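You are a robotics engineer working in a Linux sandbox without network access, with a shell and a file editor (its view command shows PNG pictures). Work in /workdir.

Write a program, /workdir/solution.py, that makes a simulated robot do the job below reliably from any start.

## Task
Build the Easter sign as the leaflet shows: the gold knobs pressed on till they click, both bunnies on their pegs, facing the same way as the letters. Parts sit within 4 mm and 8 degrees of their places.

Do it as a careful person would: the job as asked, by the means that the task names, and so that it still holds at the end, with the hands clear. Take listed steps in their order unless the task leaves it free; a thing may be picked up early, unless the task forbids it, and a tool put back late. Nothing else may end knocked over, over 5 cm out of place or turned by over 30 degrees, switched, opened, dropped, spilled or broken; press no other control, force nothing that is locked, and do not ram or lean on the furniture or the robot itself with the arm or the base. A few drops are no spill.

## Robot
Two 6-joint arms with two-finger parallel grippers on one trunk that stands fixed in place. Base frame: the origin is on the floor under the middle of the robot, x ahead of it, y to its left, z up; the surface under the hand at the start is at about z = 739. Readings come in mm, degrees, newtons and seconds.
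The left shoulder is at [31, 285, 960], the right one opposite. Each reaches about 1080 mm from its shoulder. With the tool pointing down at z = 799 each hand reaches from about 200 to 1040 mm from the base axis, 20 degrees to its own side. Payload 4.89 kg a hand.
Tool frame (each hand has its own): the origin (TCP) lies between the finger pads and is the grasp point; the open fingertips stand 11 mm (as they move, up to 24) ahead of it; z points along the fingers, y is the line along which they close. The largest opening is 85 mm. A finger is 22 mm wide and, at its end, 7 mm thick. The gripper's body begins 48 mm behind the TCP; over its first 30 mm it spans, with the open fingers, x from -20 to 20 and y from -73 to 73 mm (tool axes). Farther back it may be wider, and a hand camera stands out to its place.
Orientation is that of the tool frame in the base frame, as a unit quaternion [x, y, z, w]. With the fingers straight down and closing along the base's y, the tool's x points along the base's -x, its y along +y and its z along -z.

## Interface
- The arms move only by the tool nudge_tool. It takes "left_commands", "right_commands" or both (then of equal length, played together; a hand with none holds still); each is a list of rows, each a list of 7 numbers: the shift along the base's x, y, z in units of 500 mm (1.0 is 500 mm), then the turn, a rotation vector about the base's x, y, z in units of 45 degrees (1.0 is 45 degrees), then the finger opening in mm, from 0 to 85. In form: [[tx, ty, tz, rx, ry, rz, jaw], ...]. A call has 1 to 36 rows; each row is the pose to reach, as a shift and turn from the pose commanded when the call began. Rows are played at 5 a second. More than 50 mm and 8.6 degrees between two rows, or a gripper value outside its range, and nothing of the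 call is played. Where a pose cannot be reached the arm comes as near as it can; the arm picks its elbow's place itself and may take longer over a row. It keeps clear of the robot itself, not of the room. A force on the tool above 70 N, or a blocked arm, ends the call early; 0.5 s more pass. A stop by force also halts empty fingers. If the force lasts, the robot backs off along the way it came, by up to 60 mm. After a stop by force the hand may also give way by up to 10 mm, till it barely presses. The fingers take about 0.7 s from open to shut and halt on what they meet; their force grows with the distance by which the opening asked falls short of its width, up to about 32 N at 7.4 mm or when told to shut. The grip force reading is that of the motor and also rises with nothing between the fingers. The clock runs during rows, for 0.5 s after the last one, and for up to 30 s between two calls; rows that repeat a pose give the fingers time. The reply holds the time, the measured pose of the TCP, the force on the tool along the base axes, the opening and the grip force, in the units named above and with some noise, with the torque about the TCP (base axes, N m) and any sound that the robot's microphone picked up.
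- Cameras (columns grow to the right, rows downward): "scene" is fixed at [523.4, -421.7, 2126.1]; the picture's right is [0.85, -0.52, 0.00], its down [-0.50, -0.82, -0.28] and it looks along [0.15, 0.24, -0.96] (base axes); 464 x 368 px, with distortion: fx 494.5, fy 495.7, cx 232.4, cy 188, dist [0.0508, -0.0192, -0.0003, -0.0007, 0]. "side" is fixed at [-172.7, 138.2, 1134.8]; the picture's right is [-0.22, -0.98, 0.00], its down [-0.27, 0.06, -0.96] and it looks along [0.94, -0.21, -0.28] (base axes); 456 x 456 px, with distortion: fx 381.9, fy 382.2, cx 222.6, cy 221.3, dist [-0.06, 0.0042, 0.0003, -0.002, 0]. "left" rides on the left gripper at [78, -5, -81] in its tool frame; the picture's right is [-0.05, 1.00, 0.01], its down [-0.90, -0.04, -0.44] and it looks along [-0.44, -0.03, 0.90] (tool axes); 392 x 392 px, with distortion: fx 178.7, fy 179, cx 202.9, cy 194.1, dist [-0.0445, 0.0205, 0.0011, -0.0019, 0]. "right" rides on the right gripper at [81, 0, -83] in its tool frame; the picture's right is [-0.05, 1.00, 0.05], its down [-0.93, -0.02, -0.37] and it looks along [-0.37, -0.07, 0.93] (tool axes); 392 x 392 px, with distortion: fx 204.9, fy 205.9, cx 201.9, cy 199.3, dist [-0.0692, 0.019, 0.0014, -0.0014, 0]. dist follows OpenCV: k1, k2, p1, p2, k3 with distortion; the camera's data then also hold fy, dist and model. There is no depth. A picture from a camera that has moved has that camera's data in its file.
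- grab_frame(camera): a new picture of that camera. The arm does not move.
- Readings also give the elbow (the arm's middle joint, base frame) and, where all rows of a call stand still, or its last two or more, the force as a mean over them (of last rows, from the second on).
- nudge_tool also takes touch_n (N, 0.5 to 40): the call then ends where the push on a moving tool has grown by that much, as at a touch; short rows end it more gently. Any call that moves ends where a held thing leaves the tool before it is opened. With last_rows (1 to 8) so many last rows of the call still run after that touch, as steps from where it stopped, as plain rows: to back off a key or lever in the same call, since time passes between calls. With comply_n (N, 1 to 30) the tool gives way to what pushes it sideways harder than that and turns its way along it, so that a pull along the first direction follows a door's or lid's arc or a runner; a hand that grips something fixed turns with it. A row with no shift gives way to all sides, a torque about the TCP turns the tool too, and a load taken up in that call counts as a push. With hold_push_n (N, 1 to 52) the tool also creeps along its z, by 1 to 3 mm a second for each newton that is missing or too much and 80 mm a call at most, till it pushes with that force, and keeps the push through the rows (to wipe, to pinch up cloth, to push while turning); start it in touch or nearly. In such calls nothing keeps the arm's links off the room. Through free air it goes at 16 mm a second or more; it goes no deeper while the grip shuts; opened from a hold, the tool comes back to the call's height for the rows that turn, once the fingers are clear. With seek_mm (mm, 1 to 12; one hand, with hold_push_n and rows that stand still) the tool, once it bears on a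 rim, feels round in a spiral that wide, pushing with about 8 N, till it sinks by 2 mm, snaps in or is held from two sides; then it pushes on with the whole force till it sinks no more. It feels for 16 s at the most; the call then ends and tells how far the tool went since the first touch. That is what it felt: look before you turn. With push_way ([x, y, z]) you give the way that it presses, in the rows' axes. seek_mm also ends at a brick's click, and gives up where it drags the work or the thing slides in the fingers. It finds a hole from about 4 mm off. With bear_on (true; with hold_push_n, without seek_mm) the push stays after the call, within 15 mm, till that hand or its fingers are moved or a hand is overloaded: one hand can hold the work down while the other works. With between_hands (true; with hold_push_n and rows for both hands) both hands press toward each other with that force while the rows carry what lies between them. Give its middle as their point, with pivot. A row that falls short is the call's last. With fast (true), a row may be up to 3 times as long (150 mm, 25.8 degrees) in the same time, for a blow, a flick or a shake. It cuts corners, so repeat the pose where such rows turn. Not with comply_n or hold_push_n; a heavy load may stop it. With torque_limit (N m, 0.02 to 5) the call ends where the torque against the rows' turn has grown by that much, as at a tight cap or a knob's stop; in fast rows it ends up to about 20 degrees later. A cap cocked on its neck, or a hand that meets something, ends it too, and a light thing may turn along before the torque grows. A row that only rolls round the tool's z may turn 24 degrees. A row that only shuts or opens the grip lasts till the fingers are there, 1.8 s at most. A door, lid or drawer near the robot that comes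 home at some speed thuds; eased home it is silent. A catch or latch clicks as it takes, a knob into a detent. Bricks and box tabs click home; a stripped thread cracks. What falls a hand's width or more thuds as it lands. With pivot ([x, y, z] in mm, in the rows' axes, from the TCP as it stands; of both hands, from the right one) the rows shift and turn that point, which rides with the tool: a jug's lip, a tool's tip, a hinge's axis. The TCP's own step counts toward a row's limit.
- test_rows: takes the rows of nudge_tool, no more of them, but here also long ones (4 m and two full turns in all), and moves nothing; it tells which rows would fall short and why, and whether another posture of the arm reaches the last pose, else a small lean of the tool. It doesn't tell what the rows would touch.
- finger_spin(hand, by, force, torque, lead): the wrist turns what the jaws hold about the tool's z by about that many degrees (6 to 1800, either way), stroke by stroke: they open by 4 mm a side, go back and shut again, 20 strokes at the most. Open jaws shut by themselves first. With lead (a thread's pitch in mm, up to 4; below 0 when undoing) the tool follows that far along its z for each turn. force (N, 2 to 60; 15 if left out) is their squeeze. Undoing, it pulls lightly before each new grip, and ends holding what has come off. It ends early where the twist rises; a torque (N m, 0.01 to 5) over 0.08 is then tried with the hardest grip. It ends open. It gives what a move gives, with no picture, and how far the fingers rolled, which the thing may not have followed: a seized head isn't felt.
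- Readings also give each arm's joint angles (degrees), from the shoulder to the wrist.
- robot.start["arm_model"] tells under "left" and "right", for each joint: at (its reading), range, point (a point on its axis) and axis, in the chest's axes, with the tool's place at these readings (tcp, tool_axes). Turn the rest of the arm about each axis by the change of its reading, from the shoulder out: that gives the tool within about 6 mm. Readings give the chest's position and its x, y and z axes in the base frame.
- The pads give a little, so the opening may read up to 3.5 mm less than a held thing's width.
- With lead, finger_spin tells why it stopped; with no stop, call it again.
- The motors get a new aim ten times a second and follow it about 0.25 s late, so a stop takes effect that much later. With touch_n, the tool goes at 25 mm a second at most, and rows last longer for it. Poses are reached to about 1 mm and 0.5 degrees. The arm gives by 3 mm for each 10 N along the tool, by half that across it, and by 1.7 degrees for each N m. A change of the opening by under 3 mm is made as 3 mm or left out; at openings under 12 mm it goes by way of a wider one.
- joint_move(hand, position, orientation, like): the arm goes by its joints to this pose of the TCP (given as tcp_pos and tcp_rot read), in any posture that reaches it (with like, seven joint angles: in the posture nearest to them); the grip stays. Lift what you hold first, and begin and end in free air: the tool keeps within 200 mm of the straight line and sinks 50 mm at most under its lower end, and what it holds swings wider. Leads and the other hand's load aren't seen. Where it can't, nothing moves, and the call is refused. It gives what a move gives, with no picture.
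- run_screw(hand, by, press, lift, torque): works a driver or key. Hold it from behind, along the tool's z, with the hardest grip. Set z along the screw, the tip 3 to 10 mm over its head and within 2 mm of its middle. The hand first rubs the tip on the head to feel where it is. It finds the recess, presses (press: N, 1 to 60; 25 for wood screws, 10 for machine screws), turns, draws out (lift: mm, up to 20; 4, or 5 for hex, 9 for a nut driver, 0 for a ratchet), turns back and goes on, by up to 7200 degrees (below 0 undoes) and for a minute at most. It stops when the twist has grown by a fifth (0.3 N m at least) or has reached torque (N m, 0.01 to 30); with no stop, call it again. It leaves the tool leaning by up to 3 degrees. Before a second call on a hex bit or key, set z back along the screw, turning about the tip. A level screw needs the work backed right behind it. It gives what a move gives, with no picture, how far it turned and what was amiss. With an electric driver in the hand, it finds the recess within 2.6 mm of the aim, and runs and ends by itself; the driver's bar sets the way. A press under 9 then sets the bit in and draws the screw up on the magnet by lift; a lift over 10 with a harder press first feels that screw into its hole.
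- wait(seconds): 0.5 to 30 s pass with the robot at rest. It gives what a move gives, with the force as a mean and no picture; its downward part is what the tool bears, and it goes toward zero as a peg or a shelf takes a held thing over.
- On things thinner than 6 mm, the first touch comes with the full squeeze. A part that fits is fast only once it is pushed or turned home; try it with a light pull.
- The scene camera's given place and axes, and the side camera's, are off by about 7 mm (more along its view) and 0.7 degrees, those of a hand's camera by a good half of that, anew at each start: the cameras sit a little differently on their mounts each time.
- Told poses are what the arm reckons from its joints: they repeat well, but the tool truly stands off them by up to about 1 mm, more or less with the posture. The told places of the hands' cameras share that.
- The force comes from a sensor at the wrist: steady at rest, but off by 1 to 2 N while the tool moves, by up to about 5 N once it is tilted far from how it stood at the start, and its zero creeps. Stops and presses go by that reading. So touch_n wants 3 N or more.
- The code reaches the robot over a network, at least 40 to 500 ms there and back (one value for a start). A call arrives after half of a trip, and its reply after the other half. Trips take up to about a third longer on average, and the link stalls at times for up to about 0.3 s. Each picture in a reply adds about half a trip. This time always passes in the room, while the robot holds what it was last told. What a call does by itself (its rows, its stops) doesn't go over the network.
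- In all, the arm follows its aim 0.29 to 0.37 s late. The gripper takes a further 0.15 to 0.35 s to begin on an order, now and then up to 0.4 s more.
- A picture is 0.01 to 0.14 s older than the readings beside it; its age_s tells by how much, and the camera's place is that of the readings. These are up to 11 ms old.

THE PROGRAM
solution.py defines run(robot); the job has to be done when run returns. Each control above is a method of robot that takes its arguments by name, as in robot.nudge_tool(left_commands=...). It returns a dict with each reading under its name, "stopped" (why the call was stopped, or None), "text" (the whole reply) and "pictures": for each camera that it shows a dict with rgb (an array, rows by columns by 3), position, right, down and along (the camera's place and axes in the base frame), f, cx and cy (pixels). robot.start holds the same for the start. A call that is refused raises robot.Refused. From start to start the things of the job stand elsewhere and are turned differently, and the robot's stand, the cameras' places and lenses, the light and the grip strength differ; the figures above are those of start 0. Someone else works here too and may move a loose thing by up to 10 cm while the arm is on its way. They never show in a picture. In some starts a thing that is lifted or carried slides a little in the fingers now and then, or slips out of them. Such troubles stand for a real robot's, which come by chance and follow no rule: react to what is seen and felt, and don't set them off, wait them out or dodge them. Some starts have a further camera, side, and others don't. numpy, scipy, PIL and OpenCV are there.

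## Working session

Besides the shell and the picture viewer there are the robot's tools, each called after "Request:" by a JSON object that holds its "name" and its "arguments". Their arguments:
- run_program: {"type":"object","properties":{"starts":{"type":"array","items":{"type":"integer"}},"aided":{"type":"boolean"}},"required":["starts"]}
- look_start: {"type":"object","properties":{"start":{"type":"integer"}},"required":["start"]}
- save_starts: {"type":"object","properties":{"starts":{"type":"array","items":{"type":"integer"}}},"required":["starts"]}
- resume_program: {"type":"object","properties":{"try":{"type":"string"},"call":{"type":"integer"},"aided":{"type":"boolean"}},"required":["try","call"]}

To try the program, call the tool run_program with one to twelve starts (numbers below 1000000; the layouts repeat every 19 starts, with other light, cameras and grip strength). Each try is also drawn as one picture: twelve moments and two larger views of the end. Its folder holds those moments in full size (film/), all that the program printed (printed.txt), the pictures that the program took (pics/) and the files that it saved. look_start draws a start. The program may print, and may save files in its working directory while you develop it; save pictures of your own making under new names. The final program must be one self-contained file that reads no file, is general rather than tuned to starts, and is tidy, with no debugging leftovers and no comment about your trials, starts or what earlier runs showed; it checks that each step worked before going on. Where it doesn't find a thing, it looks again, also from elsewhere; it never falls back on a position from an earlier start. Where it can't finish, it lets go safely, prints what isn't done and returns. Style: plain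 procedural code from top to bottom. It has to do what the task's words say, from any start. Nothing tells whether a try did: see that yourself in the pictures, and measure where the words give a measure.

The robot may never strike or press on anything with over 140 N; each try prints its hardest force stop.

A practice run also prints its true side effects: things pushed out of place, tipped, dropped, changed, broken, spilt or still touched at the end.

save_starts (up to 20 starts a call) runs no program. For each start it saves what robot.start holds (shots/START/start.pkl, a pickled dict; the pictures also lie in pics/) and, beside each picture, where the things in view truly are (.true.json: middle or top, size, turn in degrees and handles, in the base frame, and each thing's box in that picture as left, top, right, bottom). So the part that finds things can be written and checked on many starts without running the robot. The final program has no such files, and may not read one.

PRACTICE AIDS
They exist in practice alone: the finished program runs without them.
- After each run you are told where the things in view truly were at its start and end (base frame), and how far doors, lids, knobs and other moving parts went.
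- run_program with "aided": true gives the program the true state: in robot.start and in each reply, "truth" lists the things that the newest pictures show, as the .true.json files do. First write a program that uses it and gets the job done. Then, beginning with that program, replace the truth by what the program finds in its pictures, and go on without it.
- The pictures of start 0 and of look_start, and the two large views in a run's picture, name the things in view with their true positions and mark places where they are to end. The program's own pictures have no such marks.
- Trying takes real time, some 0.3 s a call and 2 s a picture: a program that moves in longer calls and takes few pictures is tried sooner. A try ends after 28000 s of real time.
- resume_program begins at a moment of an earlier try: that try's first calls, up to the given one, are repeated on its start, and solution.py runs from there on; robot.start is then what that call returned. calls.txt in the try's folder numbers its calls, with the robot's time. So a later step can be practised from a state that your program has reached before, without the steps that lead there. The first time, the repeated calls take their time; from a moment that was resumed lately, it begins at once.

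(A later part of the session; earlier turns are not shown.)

```bash
cd /workdir && cat src/h_handle.py src/i_run.py
```

```text
# ---------------------------------------------------------------- keeping track of parts

def middle_of(part):
    return carry(part.pose, part.shape["middle"])


def look_at(job, part, hand=None):
    """Close pictures of a part; of the rail from end to end, of a loose knob from all round."""
    if part.kind == "rail":
        return [view for x, yaw in ((-100, -30), (0, 0), (100, 30))
                for view in look_closely(job, carry(part.pose, (x, 0, 4)), hand, [yaw])]
    if part.kind == "knob" and part.pose[2, 3] < 40:
        return look_closely(job, middle_of(part), hand, (-135, -45, 45, 135), 115, 0.8)
    if part.kind == "picket":
        return look_closely(job, middle_of(part), hand, (-60, 35), 165, 0.65)
    return look_closely(job, middle_of(part), hand)


def missing(job):
    return [part for part in job.parts if part.pose is None and part.hand is None]


def find_missing(job):
    """Looks for lost parts where they were last glimpsed, then over the whole table from new angles."""
    for offset, yaw in (((0, 0), 0), ((70, 60), 60), ((-40, -50), -60)):
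        for part in missing(job) * 2:
            if part.pose is None and part.hint is not None:
                distance = 240 if part.kind in ("picket", "rail") else 190
                views, part.hint = look_closely(job, part.hint, None, (yaw - 80, yaw, yaw + 80), distance), None
                review(job, views, tumbled=True)
        if missing(job):
            review(job, [view for hand in HANDS for view in survey(job, hand, offset, yaw)], tumbled=True)


def has_slid(job, views):
    """Whether the base or the mat has left its place: then the edges that run one way no longer fit."""
    for (name, pose), axis in itertools.product((("base", np.eye(4)), ("mat", job.mat)), (0, 1)):
        shape = job.shapes[name]
        borne, length = edge_support(some_edges(shape, abs(shape["along"][:, axis]) > 0.99), pose, views, 1.2)
        print("   slid", name, axis, round(borne), round(length)) if borne < 0.47 * length - 7 else 0  # DEV
        if borne < 0.47 * length - 7:
            return True
    return False


def follow_bench(job, hand):
    """Finds the base and the mat again after they have slid. What stands on them has gone along."""
    def found(name, pose):
        starts = [pose @ shift(x, y) for x in (-12, 0, 12) for y in (-12, 0, 12)] + [spot @ pose for spot in spots]
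        poses = [fit(job.shapes[name], start, views, [20, 20, 0, 0, 0, 5], (8, 5, 3, 2, 1, 1)) for start in starts]
        return max(poses, key=lambda slide: edge_score(job.shapes[name], slide, views))

    side, spots = -1 if hand == "left" else 1, []
    views = [view for x in (0, 200)
             for view in look_closely(job, np.array([side * x, -40, 0]), hand, (-40, 40), 300, 0.3)]
    for view in views:
        view.update(camera=eye_pose(job, view), screens=())
        _, spot, _ = spot_base(view, inverse(job.stand[hand]), 380, 3, range(-20, 21, 2), [job.scale])
        spots.append(job.stand[hand] @ spot)
    back, mat = inverse(found("base", np.eye(4))), found("mat", job.mat)
    print("bench", P6(inverse(back)), P6(mat))  # DEV
    for part in job.parts:
        if part.pose is not None and (abs(middle_of(part)[:2]) > BASE_PLATE[-1, :2] * job.scale).any():
            part.pose = back @ mat @ inverse(job.mat) @ part.pose
    job.stand = {name: back @ stand for name, stand in job.stand.items()}
    job.mount, job.mat, job.table, job.leaflet = dict(job.stand), back @ mat, back @ job.table, back @ job.leaflet
    job.screens = furnish(job)


def locate(job, part, hand=None):
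    """Measures a part from close by. True if it is about where it was thought to be."""
    before = middle_of(part)
    views = look_at(job, part, hand)
    if has_slid(job, screened(job, views, None)):
        follow_bench(job, views[0]["hand"])
        views = look_at(job, part, hand)
    review(job, views, part)
    found = part.pose is not None and np.linalg.norm(middle_of(part) - before) < 15
    find_missing(job)
    return found and part.pose is not None


def shows_unmoved(job, part, views):
    """False if the views that should show the part don't."""
    views = showing(screened(job, views, part), part.shape, part.pose, least=0.2)
    pose = fit(part.shape, part.pose, views, [0.5] * 6)
    print("   still", part.name, len(views), round(edge_score(part.shape, pose, views), 2), np.round(apart(pose, part.pose), 1))  # DEV
    return not views or edge_score(part.shape, pose, views) > (0.27 if part.kind == "bunny" else 0.42)


# ---------------------------------------------------------------- picking and putting

def holding(job, part):
    return opening(job, part.hand) > part.width - 2.5 and SLIPPED not in (job.reply["stopped"] or "")


def bring(job, part, corners, **manner):
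    """Moves a held part, and raises if it has slipped from its grip. True if nothing ended the move early."""
    whole = drive(job, part.hand, corners, **manner)
    if not holding(job, part):
        raise RuntimeError("the %s has slipped" % part.name)
    return whole


def over(part, pose, height):
    """The tool's pose that holds the part at some height over a pose."""
    return moved(pose @ inverse(part.held), height * UP)


def height_over(job, part, pose):
    return tool(job, part.hand)[2, 3] - over(part, pose, 0)[2, 3]


def let_go(job, hand, jaw):
    """Opens the fingers and draws them straight up."""
    drive(job, hand, [], jaw=jaw, rest=0)
    for part in job.parts:
        if part.hand == hand:
            part.pose, part.hand = tool(job, hand) @ part.held, None
    rise(job, hand, 60)


def draw_out(job, part, start):
    """Lifts a part that has just been gripped. Where it binds in its holder, a slight twist works it loose."""
    in_fence = part.kind == "picket" and lean(start) < 45 and abs(start[0, 3]) < POST_X[1]
    skew = (np.degrees(np.arctan2(start[1, 0], start[0, 0])) + 45) % 90 - 45
    square = -skew if part.kind == "post" and abs(skew) + lean(start) < 12 else 0.0
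    for angle in (square, square + 2.5, square - 2.5):
        pose = start @ turn(z=angle)
        if angle:
            bring(job, part, [over(part, pose, 0)], stride=2, swing=2, rest=0)
        if bring(job, part, [over(part, pose, 100 if in_fence else 40)], stride=5, touch_n=6):
            return True
    bring(job, part, [over(part, start, 0)], stride=2, swing=2)
    return False


def pick(job, part, move, wary):
    """Takes a part and lifts it clear. True if the fingers closed on it squarely."""
    hand, pose = move.hand, move.start @ move.grasp
    above = carry(part.pose, part.shape["corners"])[:, 2].max() + 45 - pose[2, 3]
    job.tried.append(pose)
    set_jaw(job, hand, move.jaws[0])
    travel(job, hand, moved(pose, above * UP))
    if wary and not shows_unmoved(job, part, [photograph(job, hand)]):
        return False
    unloaded = force(job, hand)
    if not drive(job, hand, [pose], stride=5, touch_n=6):
        rise(job, hand, 1.2)
    there = tool(job, hand)[2, 3] < pose[2, 3] + 4 and (not wary or shows_unmoved(job, part, [photograph(job, hand)]))
    if there:
        drive(job, hand, [], jaw=0, rest=0)
    print("   gap", round(opening(job, hand) - move.width, 1), force(job, hand) - unloaded, P6(inverse(pose) @ tool(job, hand)))  # DEV
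    askew = np.linalg.norm((force(job, hand) - unloaded)[:2]) > (4.5 if wary else 9)
    if not there or askew or not max(2, move.width - 5) < opening(job, hand) < move.width + 3:
        let_go(job, hand, move.jaws[0])
        return False
    way, rotation = difference(np.eye(4), inverse(tool(job, hand)) @ pose)
    part.held = shift(way[0], 0, way[2]) @ turn(y=rotation[1]) @ inverse(move.grasp)
    part.pose, part.hand, part.width = None, hand, opening(job, hand)
    if not draw_out(job, part, tool(job, hand) @ part.held):
        let_go(job, hand, move.jaws[0])
        return False
    job.tried.pop()
    return True


def check_hold(job, part, felt=False):
    """Measures anew where the part sits between the pads; felt tells that a touch has just settled its height.

    One picture says little about distance, so a shift along the line of sight counts only where it is plain.
    Gives the views.
    """
    views = screened(job, [photograph(job, part.hand)], part)
    wrist = views[0]["tool"]
    believed = wrist @ part.held
    middle = carry(part.held, part.shape["middle"])
    unsure = wrist[2, :3] if felt else middle - job.eye[part.hand][:3, 3]
    about = wrist @ shift(*middle) @ turn(y=np.degrees(np.arctan2(unsure[0], unsure[2])))
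    depths, angles = (0,) if felt else (0, -6, 6), (0,) if part.kind == "knob" else (0, -7, 7)

    def best_fit(starts, depth, swing):
        poses = [fit(part.shape, about @ shift(x, 0, z) @ turn(y=angle) @ inverse(about) @ believed, views,
                     [1, 0.3, depth, 0.1, swing, 0.1], about=about) for x, z, angle in starts]
        return max(((edge_score(part.shape, pose, views) - 0.008 * sum(apart(pose, believed)), pose) for pose in poses),
                   key=lambda item: item[0])

    plain = best_fit([(x, 0, 0) for x in (0, -3, 3, -6, 6)], 0, 0)
    free = best_fit(itertools.product((0, -5, 5), depths, angles), 1.5 * (not felt), len(angles) > 1)
    way, angle = apart(plain[1] @ shift(*part.shape["middle"]), free[1] @ shift(*part.shape["middle"]))
    score, pose = free if part.kind != "knob" and free[0] > plain[0] + 0.06 and (way > 4.5 or angle > 3) else plain
    print("   hold", len(LOG) - 1, [(round(float(s), 2), P6(inverse(wrist @ shift(*middle)) @ p @ inverse(part.held) @ shift(*middle))[[0, 1, 2, 4]].round(1).tolist()) for s, p in (plain, free)], score == free[0])  # DEV
    if score > 0.35:
        part.held = inverse(wrist) @ pose
        part.held[1, 3] += middle[1] - carry(part.held, part.shape["middle"])[1]
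    views[0]["screens"] = views[0]["screens"] + [(part.shape, wrist @ part.held)]
    return views


def hover(job, part, pose, height):
    """Carries the held part to some height over a pose and checks the hold. Gives the views from there."""
    travel(job, part.hand, over(part, pose, height))
    if not holding(job, part):
        raise RuntimeError("the %s has slipped" % part.name)
    return check_hold(job, part)


def set_down(job, part, pose, jaw):
    hover(job, part, pose, HOVER)
    bring(job, part, [over(part, pose, DROOP), over(part, pose, -40)], stride=3, touch_n=4)
    let_go(job, part.hand, jaw)
    part.staged += 1


def insert(job, part, goal):
    """Lowers the held part into its seat, feeling for it where the part lands on the rim. True once it is in.

    The end of a picket shows well only against the plain wood in front of the fence, so its hold is checked there.
    """
    hand, entry = part.hand, ENTRY.get(part.kind, SLOT_DEPTH) * job.scale
    aside = np.array([0, -27.0 * (part.kind == "picket"), 0])
    if has_slid(job, hover(job, part, moved(goal, aside), entry + HOVER)):
        follow_bench(job, hand)
        hover(job, part, moved(goal, aside), entry + HOVER)
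    across = unit(tool(job, hand)[:3, 1] * (1, 1, 0))
    offsets = ((0, 0), (0, 0), (2, 0), (-2, 0), (0, 1.8), (0, -1.8), (4, 0), (-4, 0), (7, 0), (-7, 0))
    for x, y in offsets[:2 + 2 * part.staged] if part.kind == "knob" else offsets:
        aim = moved(goal, x * np.cross(UP, across) + y * across)
        bring(job, part, [over(part, aim, entry + 16), over(part, aim, -10)], stride=3, touch_n=7)
        short = height_over(job, part, goal)
        print("   short", abs(x) + abs(y), P6(inverse(goal) @ tool(job, hand) @ part.held), force(job, hand))  # DEV
        if short < 0.72 * entry:
            if short > 2.5 and part.kind != "knob":
                bring(job, part, [over(part, aim, -15)], stride=2, touch_n=15)
                print("   firm", height_over(job, part, goal))  # DEV
            return True
        raised = moved(tool(job, hand), DROOP * UP)
        bring(job, part, [raised, moved(raised, aside)], stride=5, rest=0)
        if short < entry + HOVER:
            part.held = moved(part.held, tool(job, hand)[2, :3] * (entry - short))
            check_hold(job, part, felt=True)
    return False


def push_home(job, hand, forces):
    """Presses straight down, harder and harder, till there has been a click."""
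    for newtons in forces:
        if not job.clicks:
            drive(job, hand, [], rest=5, hold_push_n=newtons, push_way=[0, 0, -1])
            print("   push", newtons, P6(tool(job, hand)), force(job, hand))  # DEV


def press_knob(job, part, hand):
    """Presses a knob that sits on its dowel with the closed fingertips."""
    top = middle_of(part) + 11 * job.scale * UP
    poses = [shift(*top) @ pointing(bearing(job, hand, top), tilt) @ shift(z=-tip_reach(0)) for tilt in (0, 8, 15)]
    pose = next((pose for pose in poses if posture(job, hand, moved(pose, 60 * UP)) is not None), poses[-1])
    set_jaw(job, hand, 0)
    travel(job, hand, moved(pose, 50 * UP))
    drive(job, hand, [moved(pose, -6 * UP)], stride=5, touch_n=5)
    push_home(job, hand, (20, 35, 52))
    rise(job, hand, 50)


def put_aside(job, part):
    """Sets a held part down on a clear spot of the mat, right below it if there is one.

    A picket may topple, so it is turned to fall along the mat and not over the table's edge.
    """
    pose = levelled(part.shape, tool(job, part.hand) @ part.held)
    below = moved(pose, (MAT_Z * job.scale - carry(pose, part.shape["corners"])[:, 2].min()) * UP)
    bare = (clearance(skin([part.shape["bulk"]], 5), below, upstanding(job, part)) > 5
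            and (abs(carry(inverse(job.mat), below[:3, 3]) / job.scale - MAT.mean(0)) < (500, 165, 99)).all())
    balls, around = gripper_skin(min(85, round(part.width + 12))), obstacles(job)
    for spot in [below] * bool(bare) + set_downs(job, part, pose, (0, -30, 30, -60, 60, -90, 90, 180)):
        if part.kind == "picket" and lean(spot) < 45 and abs(spot[1, 1]) > 0.3:
            continue
        if leeway(job, part.hand, [over(part, spot, height) for height in (6, 60)], balls, around) > 0:
            try:
                return set_down(job, part, spot, part.width + 12)
            except RuntimeError:
                if not holding(job, part) or job.reply["stopped"]:
                    raise
    raise RuntimeError("no room to set the %s down" % part.name)


def recover(job):
    """Leaves the hands empty and raised. A part that has slipped may still hang in the fingers by its top."""
    for part in [part for part in job.parts if part.hand]:
        hand = part.hand
        drive(job, hand, [], rest=4)
        if opening(job, hand) > 2 and not holding(job, part):
            top = carry(tool(job, hand) @ part.held, part.shape["corners"])[:, 2].max()
            tips = carry(tool(job, hand), tip_reach(part.width) * UP)[2]
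            part.held = moved(part.held, tool(job, hand)[2, :3] * min(0, tips + 15 - top))
            part.width = opening(job, hand)
        try:
            if opening(job, hand) > 2:
                put_aside(job, part)
        except (RuntimeError, job.robot.Refused):
            if opening(job, hand) > 2:
                drive(job, hand, [moved(tool(job, hand), -(tool(job, hand)[2, 3] + 25) * UP)], stride=5, touch_n=4)
                let_go(job, hand, part.width + 12)
        if part.hand:
            part.hint, part.hand = tool(job, hand)[:3, 3] * (1, 1, 0), None
            rise(job, hand, max(0.0, 160 - tool(job, hand)[2, 3]))


# ---------------------------------------------------------------- the job

def is_at(part, goal):
    """Whether the part sits at a place, with a margin against the task's 4 mm and 8 degrees.

    A bunny's round outline tells its height less well than its other measures.
    """
    if part.pose is None:
        return False
    count = SYMMETRY.get(part.kind, 1)
    turned = min(apart(part.pose @ turn(z=360 * k / count), goal)[1] for k in range(count))
    off = (middle_of(part) - carry(goal, part.shape["middle"])) * (1, 1, 0.65 if part.kind == "bunny" else 1)
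    return np.linalg.norm(off) < 3 and (turned < 6.5 or part.kind == "knob")


def list_steps(job, letters, bunnies):
    """The leaflet's steps, each a list of places with the name of the part that goes there."""
    def place(name, x, y, z, yaw=0.0):
        return SimpleNamespace(name=name, goal=shift(*np.multiply((x, y, z), job.scale)) @ turn(z=yaw), tries=0)

    return [[place("post", x, FENCE_Y, -SLOT_DEPTH) for x in POST_X],
            [place("rail", 0, FENCE_Y, RAIL_Z)],
            [place("knob", x, FENCE_Y, KNOB_Z) for x in POST_X],
            [place("picket", x, FENCE_Y, -SLOT_DEPTH) for x in PICKET_X],
            [place(name, x, LETTER_Y, -SLOT_DEPTH) for name, x in zip(letters, LETTER_X)],
            [place(name, *peg, BUNNY_YAW) for name, peg in zip(bunnies, PEGS)]]


def vacant(job, places):
    return [place for place in places if not any(part.place is place for part in job.parts)]


def choose(job, places):
    """The place to fill next, a part for it and its first move. Parts that are hard to get at wait for the others."""
    options = []
    for place in places:
        loose = [part for part in job.parts if part.name == place.name and part.place is None and part.pose is not None]
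        for part in sorted(loose, key=lambda part: apart(part.pose, place.goal)[0]):
            move = plan(job, part, place.goal)
            options.append((move.cost if move else 999, place.tries, place, part, move))
            if move and move.cost < 60 and place.tries < 3:
                return options[-1][2:]
    return min(options, key=lambda option: option[0] + 30 * option[1])[2:]


def install(job, place, part, hand):
    """One try at bringing a part to its place, or nearer to it.

    A knob counts as placed once it has clicked on its dowel, any other part once pictures show it there.
    """
    if not locate(job, part, hand):
        return
    hand, job.clicks = hand or HANDS[int(place.goal[0, 3] > 0)], 0
    if not is_at(part, place.goal):
        move = plan(job, part, place.goal, (hand,)) or plan(job, part, place.goal)
        if move is None:
            raise RuntimeError("no way to grasp the %s" % part.name)
        print(part.name, move.hand, round(move.cost), move.final, P6(part.pose), "#", len(LOG))  # DEV
        hand = move.hand
        if not pick(job, part, move, wary=part.misses % 3 < 2):
            part.misses += 1
            return
        if not move.final:
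            set_down(job, part, move.end, move.jaws[1])
            return
        job.clicks = 0
        if not insert(job, part, move.end):
            put_aside(job, part)
            raise RuntimeError("the %s didn't go in" % part.name)
        if part.kind == "knob":
            push_home(job, hand, (22,))
        let_go(job, hand, move.jaws[1])
        if part.kind != "knob" or not job.clicks:
            locate(job, part, hand)
        print("   =>", part.pose is not None and P6(inverse(move.end) @ part.pose), is_at(part, place.goal))  # DEV
    if part.kind == "knob" and not job.clicks and is_at(part, place.goal):
        press_knob(job, part, hand)
    if part.kind == "knob" and job.clicks:
        part.pose, part.place = place.goal, place
    elif is_at(part, place.goal) and (part.kind != "knob" or place.tries > 3):
        part.place = place


def inspect(job):
    """Looks the sign over; a part that has left its place counts as loose again. The knobs lock the fence's frame."""
    views = [view for x, yaws in ((-110, (-50, 20)), (110, (-20, 50)))
             for view in look_closely(job, np.array([x, 0.0, 30.0]), None, yaws, 170, 0.7)]
    for part in job.parts:
        if part.place and part.kind not in ("post", "rail", "knob") and not shows_unmoved(job, part, views):
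            place, part.place = part.place, None
            locate(job, part)
            if is_at(part, place.goal):
                part.place = place


def build(job):
    """Fills the places step by step, until a last look finds none empty or one of them can't be filled."""
    if not job.steps:
        views = get_acquainted(job)
        job.steps = list_steps(job, *read_leaflet(job, views))
        review(job, views)
    while True:
        find_missing(job)
        places = next((vacant(job, step) for step in job.steps if vacant(job, step)), None)
        if not places and not job.inspected:
            job.inspected = True
            inspect(job)
        elif not places or missing(job) or max(place.tries for place in places) > 12:
            return
        else:
            place, part, move = choose(job, places)
            place.tries, job.inspected = place.tries + 1, False
            install(job, place, part, move and move.hand)


def run(robot):
    job = new_job(robot)
    for troubles in range(22):
        try:
            recover(job)
            if troubles < 20:
                build(job)
            park(job, job.busy or "right")
            break
        except Exception as trouble:
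            print("Trouble:", trouble)
            print("Trace", traceback.format_exc()) if type(trouble) is not RuntimeError else 0  # DEV
    left = [place.name for step in job.steps for place in vacant(job, step)]
    print("The sign is built." if job.steps and not left else "Not done: " + (", ".join(left) or "the whole sign"))
```

```bash
cd /workdir && cat src/e_find.py src/f_setup.py
```

```text
# ---------------------------------------------------------------- finding parts

FAIR, SURE = 0.5, 0.62

# How far the outline alone vouches for the parts whose colour, in glare or shade, is much like that of the wood.
BY_OUTLINE = {"rail": 1.0, "R": 0.85, "A": 0.7}


def tones(rgb):
    return np.log(rgb + 12) @ np.array([[1, 0, 1 / 3], [-1, -1, 1 / 3], [0, 1, 1 / 3]], np.float32)


def likeness(view, colour):
    """From 0 to 1, how much more each pixel looks like a colour than like the picture as a whole."""
    if "tones" not in view:
        view["tones"] = tones(view["smooth"]) - view["cast"]
        bins = np.clip((view["tones"] - (-1, -2, 2.4)) * (30, 20, 6), 0, (63, 63, 19)).astype(int)
        counts, room = np.zeros((64, 64, 20)), view["hidden"] | view["paper"] == 0
        np.add.at(counts, tuple(bins[room].T), 3600 / (room.sum() + 1))
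        view["common"] = ndimage.gaussian_filter(counts, 1)[tuple(np.moveaxis(bins, 2, 0))] + 0.03
    if view.get("colour") != colour:
        strength = np.hypot(*colour[:2])
        a, b = (colour[0] / strength, colour[1] / strength) if strength else (0, 1)
        spread = np.array([max(0.09, 0.07 + 0.3 * strength), 0.05 + 0.05 * strength, 0.45]) + 0.06 * (colour[2] < 4)
        off = (view["tones"] - colour) @ np.array([[a, -b, 0], [b, a, 0], [0, 0, 1]]) / spread
        odds = (1 + (off ** 2).sum(2) / 7) ** -5 / (14 * spread.prod() * view["common"])
        view["colour"], view["like"] = colour, np.clip((np.log(odds) + 2) / 5, 0, 1).astype(np.float32)
    return view["like"] * (1 - view["hidden"])


def glance(view, image, points):
    """An image's values at points of the room, and which of these points are in view."""
    local = carry(inverse(view["camera"]), points)
    pixels = project(view, local)
    pixels = pixels if pixels.ndim == 3 else pixels[None]
    shown = (read(view["hidden"], pixels, cv2.INTER_NEAREST, 1) == 0) & (local[..., 2] > 20)
    return read(image, pixels), shown


def screened(job, views, part):
    """The views, knowing what else may stand in front of a part."""
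    screens = job.screens + [(other.shape, other.pose) for other in job.parts
                             if other is not part and other.pose is not None]
    for view in views:
        view["screens"] = screens
    return views


def showing(views, shape, pose, count=4, least=0.3):
    """The views that show a shape best, among those that show at least some share of its outline."""
    sizes = []
    for view in views:
        local = inverse(view["camera"]) @ pose
        sight = inverse(local)[:3, 3] - shape["middle"]
        ahead = shift(z=np.linalg.norm(sight)) @ aligning(sight, -UP)
        bare = dict(view, screens=(), hidden=0 * view["hidden"], f=50, fy=50)
        share = (shape["length"][seen_edges(shape, local, view)].sum()
                 / (shape["length"][seen_edges(shape, ahead @ shift(*-shape["middle"]), bare)].sum() + 1))
        sizes.append(share / np.linalg.norm(sight) if share > least and np.linalg.norm(sight) < 450 else 0)
    return [views[k] for k in np.argsort(sizes)[::-1][:count] if sizes[k] > 0]


def paint_score(part, pose, views):
    """How well the part's colour fills its outline. Its trim doesn't count, nor does white against the leaflet."""
    total, area, pieces = 0.0, 10.0, part.shape["pieces"]
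    painted = [piece for k, piece in enumerate(pieces) if k not in part.shape["trim"]]
    for view in views:
        local = inverse(view["camera"]) @ pose
        sight = inverse(local)[:3, 3] - part.shape["middle"]
        trim = [pieces[k] for k in part.shape["trim"] if (pieces[k].mean(0) - part.shape["middle"]) @ sight > 0]
        ignored = view["hidden"] | silhouette(view, trim, local) | view["paper"] * (part.colour == WHITE)
        rows, columns = np.nonzero(silhouette(view, painted, local) > ignored)
        if len(rows):
            total += np.quantile(likeness(view, part.colour)[rows, columns], 0.6) * len(rows)
            area += len(rows)
    return total / area


def blobs(job, part, views, count):
    """The points over the table where several views show a patch of the part's colour."""
    x, y, z = np.arange(-570, 571, 5.0), np.arange(-280, 401, 5.0), np.arange(-26, 80, 12.0)
    grid = np.stack(np.meshgrid(x, y, z, indexing="ij"), -1)
    total, seen = np.zeros((len(x), len(y) * len(z))), 1.0
    for view in views:
        known = view["hidden"].copy()
        for shape, pose in view["screens"][1:]:
            known |= grow(silhouette(view, shape["pieces"], inverse(view["camera"]) @ pose), 2)
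        like = likeness(view, part.colour) * (1 - known)
        size = (7 if part.kind == "bunny" else 4) * view["f"] / view["camera"][2, 3]
        patch = cv2.GaussianBlur(like, (0, 0), size) - 0.8 * cv2.GaussianBlur(like, (0, 0), 4 * size)
        if "grid" not in view:
            view["grid"] = project(view, carry(inverse(view["camera"]), grid)).reshape(len(x), -1, 2).astype(np.float32)
        values = read(np.dstack([np.sqrt(np.maximum(patch, 0)) * (1 - known), 1 - known]), view["grid"])
        total, seen = total + values[..., 0], seen + values[..., 1]
    merit = (total / seen).reshape(grid.shape[:3]) - 0.001 * np.maximum(z - part.shape["middle"][2] + 26, 0)
    for _ in range(count):
        point = grid[np.unravel_index(merit.argmax(), merit.shape)]
        if merit.max() > 0.15:
            yield point
        merit[np.linalg.norm((grid - point) * (1, 1, 0.4), axis=3) < 22] = 0


def resting_turns(shape):
    """The ways in which a shape can lie on a level top, upright first."""
    volumes = [ConvexHull(piece).volume for piece in shape["pieces"]]
    weight = np.average([piece.mean(0) for piece in shape["pieces"]], axis=0, weights=volumes)
    faces = ConvexHull(shape["corners"] - weight).equations
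    downs = [-UP]
    for face in faces[np.argsort(-faces[:, 3])]:
        steady = face[3] > -40 and (faces[:, :3] @ (-face[3] * face[:3]) + faces[:, 3]).max() < 0.1
        if steady and (np.array(downs) @ face[:3]).max() < 0.96:
            downs.append(face[:3])
    return [aligning(down, -UP) for down in downs]


def edge_directions(image):
    """The doubled direction of an image's edges as two components, and their energy."""
    dx, dy = (np.atleast_3d(cv2.Sobel(image, cv2.CV_32F, k, 1 - k, scale=0.125)) for k in (1, 0))
    return np.dstack([(dx * dx - dy * dy).sum(2), 2 * (dx * dy).sum(2)]), (dx * dx + dy * dy).sum(2)


def try_turns(part, views, point, turns):
    """Slides the part's outline over plans of the views, near a point. Gives the best few poses."""
    shape = part.shape
    grain = max(1.3, shape["radius"] / 50)
    play, half = int(shape["radius"] / grain), int(1.3 * shape["radius"] / grain) + 3
    line = np.arange(-play - half, play + half + 1) * grain
    plan = np.dstack([*np.meshgrid(line, line), np.zeros((len(line),) * 2)]) + point
    heights = np.arange(-24, 49 if part.kind in ("picket", "post") else 25, 4)
    places = np.vstack([plan[half:-half, half:-half] + UP * z for z in heights])
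    sights = []
    for view in views:
        image, shown = glance(view, view["image"], plan)
        directions, energy = edge_directions(image)
        directions /= (energy + 0.7 * cv2.GaussianBlur(energy, (0, 0), 2.5) + 8)[..., None]
        features = np.dstack([glance(view, likeness(view, part.colour), plan)[0] - 0.3, directions])
        lens = view["camera"][:3, 3] - point

        def flatten(points, lens=lens):
            return (lens[:2] + (points - lens)[..., :2] * lens[2] / np.maximum(lens[2] - points[..., 2:], 10)) / grain
        sights.append((features * grow(shown.astype(np.uint8), -1)[..., None], flatten,
                       (flatten(places - point) + play).astype(np.float32)))
    found = []
    for rotation in turns:
        pose = rotation @ shift(*-shape["middle"])
        merit = 0.0
        for features, flatten, lookup in sights:
            mask = np.zeros((2 * half + 1,) * 2, np.uint8)
            for pieces, ink in ((shape["pieces"], 1), (shape["rims"], 0)):
                for piece in pieces:
                    corners = ((flatten(carry(pose, piece)) + half) * 8).astype(np.int32)
                    cv2.fillConvexPoly(mask, cv2.convexHull(corners), ink, shift=3)
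            inside, around = mask.astype(np.float32), (grow(mask, 3) - mask).astype(np.float32)
            directions, energy = edge_directions(cv2.GaussianBlur(inside, (0, 0), 0.7))
            contrast = inside / (inside.sum() + 1) - around / (around.sum() + 1)
            template = np.dstack([0.6 * contrast, directions / (energy.sum() + 1)])
            merit = merit + read(cv2.matchTemplate(features, template, cv2.TM_CCORR), lookup)
        merit[places[..., 2] + carry(pose, shape["corners"])[:, 2].min() < TABLE_Z - 4] = -9
        found.append((merit.max(), shift(*places.reshape(-1, 3)[merit.argmax()]) @ pose))
    best = []
    for _, pose in sorted(found, key=lambda item: -item[0]):
        if len(best) < 4 and all(apart(pose, other)[1] > 25 for other in best):
            best.append(pose)
    return best


def rate(part, pose, views):
    """From 0 to about 1, how well the views bear out a pose.

    A bunny's outline hardly shows against its own body.
    Any long straight edge fits the sides of a picket, so its ends have to show too.
    """
    edges = edge_score(part.shape, pose, views) / (0.72 if part.kind == "bunny" else 1.0)
    if part.kind == "picket":
        edges = min(edges, 0.2 + edge_score(some_edges(part.shape, abs(part.shape["along"][:, 2]) < 0.9), pose, views))
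    return edges * min(1.0, BY_OUTLINE.get(part.kind, 0.3) + 1.6 * paint_score(part, pose, views))


def levelled(shape, pose):
    """The pose nearest to this one in which the shape rests on a level top."""
    top = max((pose[:3, :3] @ rest[2, :3] for rest in resting_turns(shape)), key=lambda axis: axis[2])
    middle = shift(*carry(pose, shape["middle"]))
    return middle @ aligning(top, UP) @ inverse(middle) @ pose


def face_hole(shape, pose, views):
    """A knob's pose, turned so that its hole lies at the dark spot on it. With no such spot the hole faces down."""
    radius = shape["middle"][2] * 0.87
    centre, directions = carry(pose, radius * UP), unit(egg((0, 0, 0), 1, count=1500))
    darkness, weight = np.zeros(len(directions)), 0.2
    for view in views:
        sight, grey = view["camera"][:3, 3] - centre, view["smooth"][..., :2].sum(2) + 10
        size = int(6 * view["f"] / np.linalg.norm(sight))
        hollow = cv2.GaussianBlur(1 - grey / grow(grow(grey, size), -size), (0, 0), 1)
        values, shown = glance(view, hollow, centre + radius * directions)
        facing = shown[0] * np.clip(5 * directions @ unit(sight) - 0.5, 0, 1)
        darkness, weight = darkness + facing * values[0], weight + facing
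    hole = directions[(darkness / weight).argmax()] if (darkness / weight).max() > 0.45 else -UP
    return shift(*centre) @ aligning(-UP, hole) @ shift(z=-radius)


def refit(part, pose, views):
    """Fits a part near a pose, also from poses that look much the same. Gives a score and the pose."""
    def fitted(guess, tilt=2):
        spread = [3, 3, 3] + ([0, 0, 0] if part.kind == "knob" else [tilt, tilt, 4])
        guess = fit(part.shape, guess, views, spread, (4, 3, 2, 1.5, 1, 1))
        return rate(part, guess, views), guess

    best = fitted(pose)
    if part.kind == "knob":
        return fitted(face_hole(part.shape, best[1], views))
    changes = [turn(*axis * 180) for axis in np.eye(3)] if part.kind in tuple("EASTR") else []
    if part.kind == "rail":
        changes = [shift(x=side * part.shape["rims"][3][:, 0].mean()) for side in (-1, -1, 1, 1)]
    if part.kind in ("picket", "post") and best[0] < SURE:
        changes = [shift(z=z) @ turn(x=flip) for z in (0, -10, 10, -20, 20) for flip in (180, 0)]
    if part.kind == "bunny" or best[0] < SURE:
        changes += [turn(*axis * angle) for axis in np.eye(3) for angle in (-15, 15)]
    middle = shift(*part.shape["middle"])
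    for change in changes:
        other = fitted(best[1] @ middle @ change @ inverse(middle))
        if other[0] > best[0] + 0.02:
            best = other
    level = fitted(levelled(part.shape, best[1]), 0)
    return level if level[0] > best[0] - 0.025 else best


def room_for(job, part, pose):
    """Whether the part could be there: over the table, borne by something and not inside it."""
    x, y, _ = carry(inverse(job.table) @ pose, part.shape["middle"]) / job.scale
    core = carry(pose, part.shape["points"][::5] * 0.7 + part.shape["middle"] * 0.3)
    beneath = carry(pose, part.shape["points"][::3]) - 7 * UP
    sunk, borne = core[:, 2] < TABLE_Z * job.scale, beneath[:, 2].min() < TABLE_Z * job.scale + 3
    for shape, place in screened(job, [{}], part)[0]["screens"]:
        local = carry(inverse(place), core)
        solid = depth_inside(shape, local).max(1) > 0
        for rim in shape["rims"]:
            solid &= (np.clip(local, rim.min(0), rim.max(0)) != local)[:, :2].any(1)
        sunk |= solid
        borne = borne or depth_inside(shape, carry(inverse(place), beneath)).max() > -3
    return bool(borne and sunk.mean() < 0.25 and abs(x) < 600 and y > TABLE[0, 1])


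def guesses(job, part, views, tumbled):
    """Poses worth a fit: in the part's holder or where it was to go, then at patches of its colour, upright first."""
    seats = [job.mat @ shift(*np.multiply(seat, job.scale)) for seat in SEATS.get(part.kind, ())]
    seats += [moved(place.goal, rise * job.scale * UP) for step in job.steps for place in step
              for rise in (0, SLOT_DEPTH) if place.name == part.name and place.tries]
    seats = [(pose, showing(views, part.shape, pose)) for pose in seats if room_for(job, part, pose)]
    for pose, near in sorted(seats, key=lambda seat: -paint_score(part, *seat)):
        yield [pose, pose @ turn(z=180)][:1 if part.kind in SYMMETRY else 2], near
    yaws = np.arange(0, 360 / SYMMETRY.get(part.kind, 1), min(15.0, 450 / part.shape["radius"]))
    turns = [turn(z=yaw) @ rest for rest in resting_turns(part.shape) for yaw in yaws]
    if part.kind == "knob":
        turns = turns[:1]
    elif tumbled:
        turns = [frame(axes, (0, 0, 0)) for axes in Rotation.random(1500, random_state=1).as_matrix()]
    turns = [rotation for rotation in turns if part.kind != "rail" or lean(rotation) < 100]
    points = [carry(pose, part.shape["middle"]) for pose, _ in seats if part.kind not in tuple("EASTR")]
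    points += blobs(job, part, views, 3 if tumbled else 7)
    spots = [(point, showing(views, part.shape, shift(*point - part.shape["middle"]))) for point in points]
    for some, (point, near) in itertools.product((turns[:len(yaws)], turns[len(yaws):]), spots):
        if len(near) > 1:
            yield try_turns(part, near[:3], point, some), near


def search(job, part, views, tumbled=False):
    """Looks for a part anywhere in the views, at rest on a level top or tumbled any way. Gives a score and a pose."""
    views = screened(job, views, part)
    spread = [4, 4, 4] + ([0, 0, 0] if part.kind == "knob" else [10, 10, 10] if tumbled else [2, 2, 8])
    best = (0.0, None)
    for poses, near in guesses(job, part, views, tumbled):
        for pose in poses if len(near) > 1 else ():
            pose = fit(part.shape, fit(part.shape, pose, near, spread, (3, 2, 1.5)), near, spread, (1.5, 1, 1))
            if tumbled:
                pose = refit(part, pose, near)[1]
            score = rate(part, pose, showing(views, part.shape, pose, 5)) * room_for(job, part, pose)
            best = max(best, (score, pose), key=lambda item: item[0])
        if best[0] > SURE:
            break
    return best


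def review(job, views, subject=None, tumbled=False):
    """Checks the loose parts against new views, taken of a subject, and looks in them for the missing ones."""
    for part in job.parts:
        if part.pose is not None and part.place is None:
            near = showing(screened(job, views, part), part.shape, part.pose, least=0.15 if part is subject else 0.6)
            if len(near) > 1:
                score, pose = refit(part, part.pose, near)
                print("   refit", part.name, part is subject, round(score, 2), np.round(apart(pose, part.pose), 1)) if part is subject or score < FAIR else 0  # DEV
                stayed = max(apart(pose, part.pose)) < 2.5
                if score < FAIR * (0.6 if part is not subject else 0.7 if stayed else 0.9):
                    part.hint, part.pose = carry(part.pose, part.shape["middle"]), None
                elif part is subject or score > SURE:
                    part.pose = pose
    for part in job.parts:
        if part.pose is None and part.hand is None:
            score, pose = search(job, part, views)
            if tumbled and score < SURE:
                score, pose = max((score, pose), search(job, part, views, True), key=lambda item: item[0])
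            print("   search", part.name, round(score, 2), pose is not None and P6(pose), len(LOG)) if len(LOG) > 104 or score < SURE else 0  # DEV
            if score > FAIR:
                part.pose = refit(part, pose, showing(views, part.shape, pose))[1] if part is subject else pose
                part.hint = None
            elif score > 0.6 * FAIR:
                part.hint = carry(pose, part.shape["middle"])


# ---------------------------------------------------------------- getting to know the bench

def find_sign(job):
    """Sets the sign's frame roughly, from the fixed cameras, else from the hands'."""
    guess = shift(720, 0, 772) @ turn(z=-90)
    for again in (False, True):
        for name in [name for name in ("scene", "left", "right", "side") if name in job.robot.start["pictures"]]:
            reply = job.robot.grab_frame(camera=name) if again else job.robot.start
            view = make_view(reply["pictures"][name])
            score, pose, _ = spot_base(view, guess, 640, 4, np.arange(-85, 86, 2.5), [job.scale])
            if score > 0.018:
                job.stand = {hand: inverse(pose) for hand in HANDS}
                job.mount = dict(job.stand)
                return
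        for hand in HANDS:
            park(job, hand)
    raise RuntimeError("the base is not in sight")


def furnish(job, easel=EASEL):
    """Lists what the hands keep clear of, such as the wall at the table's right end. Gives what may hide a part."""
    job.shapes = kit_shapes(job.scale)
    bench = bench_shape(job.shapes, job.mat)
    room = [carry(job.table, piece * job.scale) for piece in (TABLE, box(645, 900, -1500, 900, -800, 1500))]
    job.fixtures = [obstacle(piece) for piece in room + bench["pieces"] + [carry(job.leaflet, easel)]]
    return [(bench, np.eye(4)), (make_shape([LEAFLET], spacing=8), job.leaflet)]


def calibrate(job, hand, views, shape, spread, matches=()):
    """Adjusts the sign's frame, the camera's seat on the hand and the kit's size until the views agree."""
    def shape_in(view):
        return lambda x: inverse(view["camera"] @ twist(x[6:])) @ twist(x) @ np.diag([x[12] / 100] * 3 + [1])

    values = prior = np.r_[np.zeros(12), 100 * job.scale]
    for reach in (100, 20, 3):
        values = adjust([(edges, shape_in(view)) for edges, view in zip(matches, views)], values, prior, spread, reach)
    for reach in (2, 1.5, 1, 1):
        terms = [(match_edges(shape, shape_in(view)(values), view, reach), shape_in(view)) for view in views]
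        values = adjust(terms, values, prior, spread, reach)
    job.stand[hand] = inverse(twist(values)) @ job.stand[hand]
    job.eye[hand] = job.eye[hand] @ twist(values[6:])
    job.scale = values[12] / 100
    return [aim_view(job, view) for view in views]


def study_base(job, hand):
    """Looks at the base from several sides and calibrates on it."""
    side = -1 if hand == "left" else 1
    base = make_shape([BASE_PLATE], BASE_RIMS, spacing=3.5)
    views, matches = [], []
    for x, yaw, tilt, back in ((20, 0, 0, 190), (30, -75, 0, 150), (100, -20, -18, 140), (0, 10, 22, 160),
                               (30, 75, 0, 150)):
        for ease in (0, 1, 2, 3):
            pose = (shift(side * (x + 40 * ease), -25 - 20 * ease) @ pointing(yaw, tilt + 4 * ease)
                    @ shift(-25, 0, -back))
            if leeway(job, hand, [pose], gripper_skin(85), job.fixtures, 20) >= 20:
                travel(job, hand, pose)
                view = photograph(job, hand)
                score, spot, scale = spot_base(view, inverse(job.stand[hand]), 300, 2, np.arange(-4, 4.1),
                                               np.arange(0.86, 1.1, 0.015))
                if score > 0.018:
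                    view["hidden"] = grow(view["hidden"], 10)
                    spot = fit(base, job.stand[hand] @ spot @ np.diag([scale] * 3 + [1]), [view], [9, 9, 9, 1, 1, 2])
                    views.append(view)
                    matches.append(match_edges(base, inverse(view["camera"]) @ spot, view, 1))
                break
    if len(views) < 3:
        raise RuntimeError("the %s camera doesn't show the base well enough" % hand)
    return calibrate(job, hand, views, base, [40, 40, 40, 0.05, 0.05, 5, 4, 4, 7, 0.4, 0.4, 0.4, 5], matches)


def touch_base(job, hand):
    """Feels the base's top with the fingertips, which settles how far the camera sits behind them."""
    side = -1 if hand == "left" else 1
    spots = [shift(side * x * job.scale, y * job.scale, tip_reach(14) + 0.3) @ pointing()
             for x, y in ((60, 6), (120, 6), (150, -42), (182, -42))]
    spot = next((spot for spot in spots if posture(job, hand, moved(spot, 60 * UP)) is not None), None)
    if spot is None:
        return
    travel(job, hand, moved(spot, 60 * UP))
    drive(job, hand, [moved(spot, 16 * UP)], jaw=14, stride=15)
    if not drive(job, hand, [moved(spot, -8 * UP)], stride=3, rest=0, touch_n=5):
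        error = tool(job, hand)[2, 3] - spot[2, 3]
        if abs(error) < 6:
            job.stand[hand] = shift(z=-error) @ job.stand[hand]
            job.eye[hand] = shift(z=-error) @ job.eye[hand]
    drive(job, hand, [moved(spot, 60 * UP)], stride=15)


def colour_cast(views):
    """How a camera tints the mat and the leaflet's paper."""
    points = np.array([(x, y, MAT_Z) for x in range(-150, 151, 10) for y in (-200, -180, -160)], float)
    mat = tones(np.vstack([rgb[shown] for rgb, shown in (glance(view, view["smooth"], points) for view in views)]))
    paper = tones(np.vstack([view["smooth"][grow(view["paper"], -5) > view["hidden"]] for view in views]))
    blank = paper[paper[:, 2] >= np.median(paper[:, 2])]
    return ((np.median(mat, axis=0) + np.median(blank, axis=0)) / 2 - (-0.155, 0.06, 5.14)).astype(np.float32)


def find_leaflet(views, scale):
    """The leaflet's pose; it stands on its easel somewhere behind the base."""
    def best_of(guesses, reaches):
        poses = [fit(shape, guess, views, [20, 20, 0, 0, 0, 4], reaches) for guess in guesses]
        return max(poses, key=lambda pose: edge_score(shape, pose, views))

    shape = make_shape([LEAFLET], spacing=8)
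    rough = best_of([shift(x, 134 * scale, TABLE_Z * scale + 4.5) for x in range(-120, 121, 24)], (12, 8, 5, 3, 2, 1))
    return best_of([shift(*rough[:3, 3]) @ shift(y=y) @ turn(z=yaw)
                    for y in range(-16, 17, 8) for yaw in range(-9, 10, 3)], (5, 3, 2, 1))


def read_leaflet(job, views):
    """The letters and the bunnies from left to right, as the leaflet's plan from above shows them."""
    def patches(some, points):
        return [tones(rgb[0]) - view["cast"] for view in some
                for rgb, shown in [glance(view, view["smooth"], points)] if shown.all()]

    def darkest_and_bluest(x0, x1, y0, y1):
        points = [(x, y, 0) for x in np.arange(x0, x1, 1.5) for y in np.arange(y0, y1, 1.5)]
        points = carry(job.leaflet @ turn(x=60), points)
        seen = patches(views, points) or patches(look_closely(job, points[0], None, (-30, 0, 30), 220, 0.7), points)
        if not seen:
            raise RuntimeError("the leaflet's plan is not in sight")
        return np.median([(patch[:, 2].min(), (patch[:, 1] - patch[:, 0]).max()) for patch in seen], axis=0)

    first, fifth = darkest_and_bluest(48, 59, 27, 40)[1], darkest_and_bluest(125, 136, 27, 40)[1]
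    left, right = darkest_and_bluest(14, 30, 28, 48)[0], darkest_and_bluest(173, 189, 28, 48)[0]
    vowels = ["pink E", "purple E"][::1 if first < fifth else -1]
    return ([vowels[0], "yellow A", "green S", "blue T", vowels[1], "orange R"],
            ["black bunny", "beige bunny"][::1 if left < right else -1])


def get_acquainted(job):
    """Finds the sign, calibrates both hands and surveys the table. Gives the views."""
    find_sign(job)
    furnish(job, LEAFLET * (1.5, 1, 1) + (0, 100, -30))
    park(job, "right")
    bench, views, scales = bench_shape(kit_shapes(1.0), job.mat), [], []
    for hand in HANDS:
        seen = study_base(job, hand)
        touch_base(job, hand)
        seen += survey(job, hand)
        slips = [np.r_[difference(job.told_eye[hand], view["told_eye"])] for view in seen]
        job.told_eye[hand] = moved(job.told_eye[hand], *np.mean(slips, axis=0).reshape(2, 3))
        seen = [aim_view(job, view) for view in seen]
        views += calibrate(job, hand, seen, bench, [3, 3, 0, 0.1, 0.1, 0.5, 3, 3, 3, 0.3, 0.3, 0.3, 1])
        scales.append(job.scale)
    job.scale = float(np.mean(scales))
    job.leaflet = find_leaflet(views, job.scale)
    job.screens = furnish(job)
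    job.grasps = {kind: list_grasps(kind, job.shapes[kind], job.scale) for kind in GRIPS}
    job.parts = [SimpleNamespace(name=name, kind=kind, colour=colour, shape=job.shapes[kind], pose=None, hint=None,
                                 hand=None, held=None, width=0.0, misses=0, staged=0, place=None)
                 for name, kind, colour in KIT]
    for hand in HANDS:
        job.cast[hand][:] = colour_cast([aim_view(job, view) for view in views if view["hand"] == hand])
    return views


def new_job(robot):
    job = SimpleNamespace(robot=robot, reply=robot.start, scale=0.96, parts=[], fixtures=[], screens=[], busy=None,
                          jaw=dict.fromkeys(HANDS, 85.0), mount=dict.fromkeys(HANDS, np.eye(4)),
                          steps=[], inspected=False, clicks=0, tried=[])
    job.cast = {hand: np.zeros(3, np.float32) for hand in HANDS}
    job.aim = {hand: told_tool(job, hand) for hand in HANDS}
    job.told_eye = {hand: inverse(job.aim[hand]) @ make_view(robot.start["pictures"][hand])["told"] for hand in HANDS}
    job.eye = dict(job.told_eye)
    job.mat = job.table = job.leaflet = np.eye(4)
    return job
```

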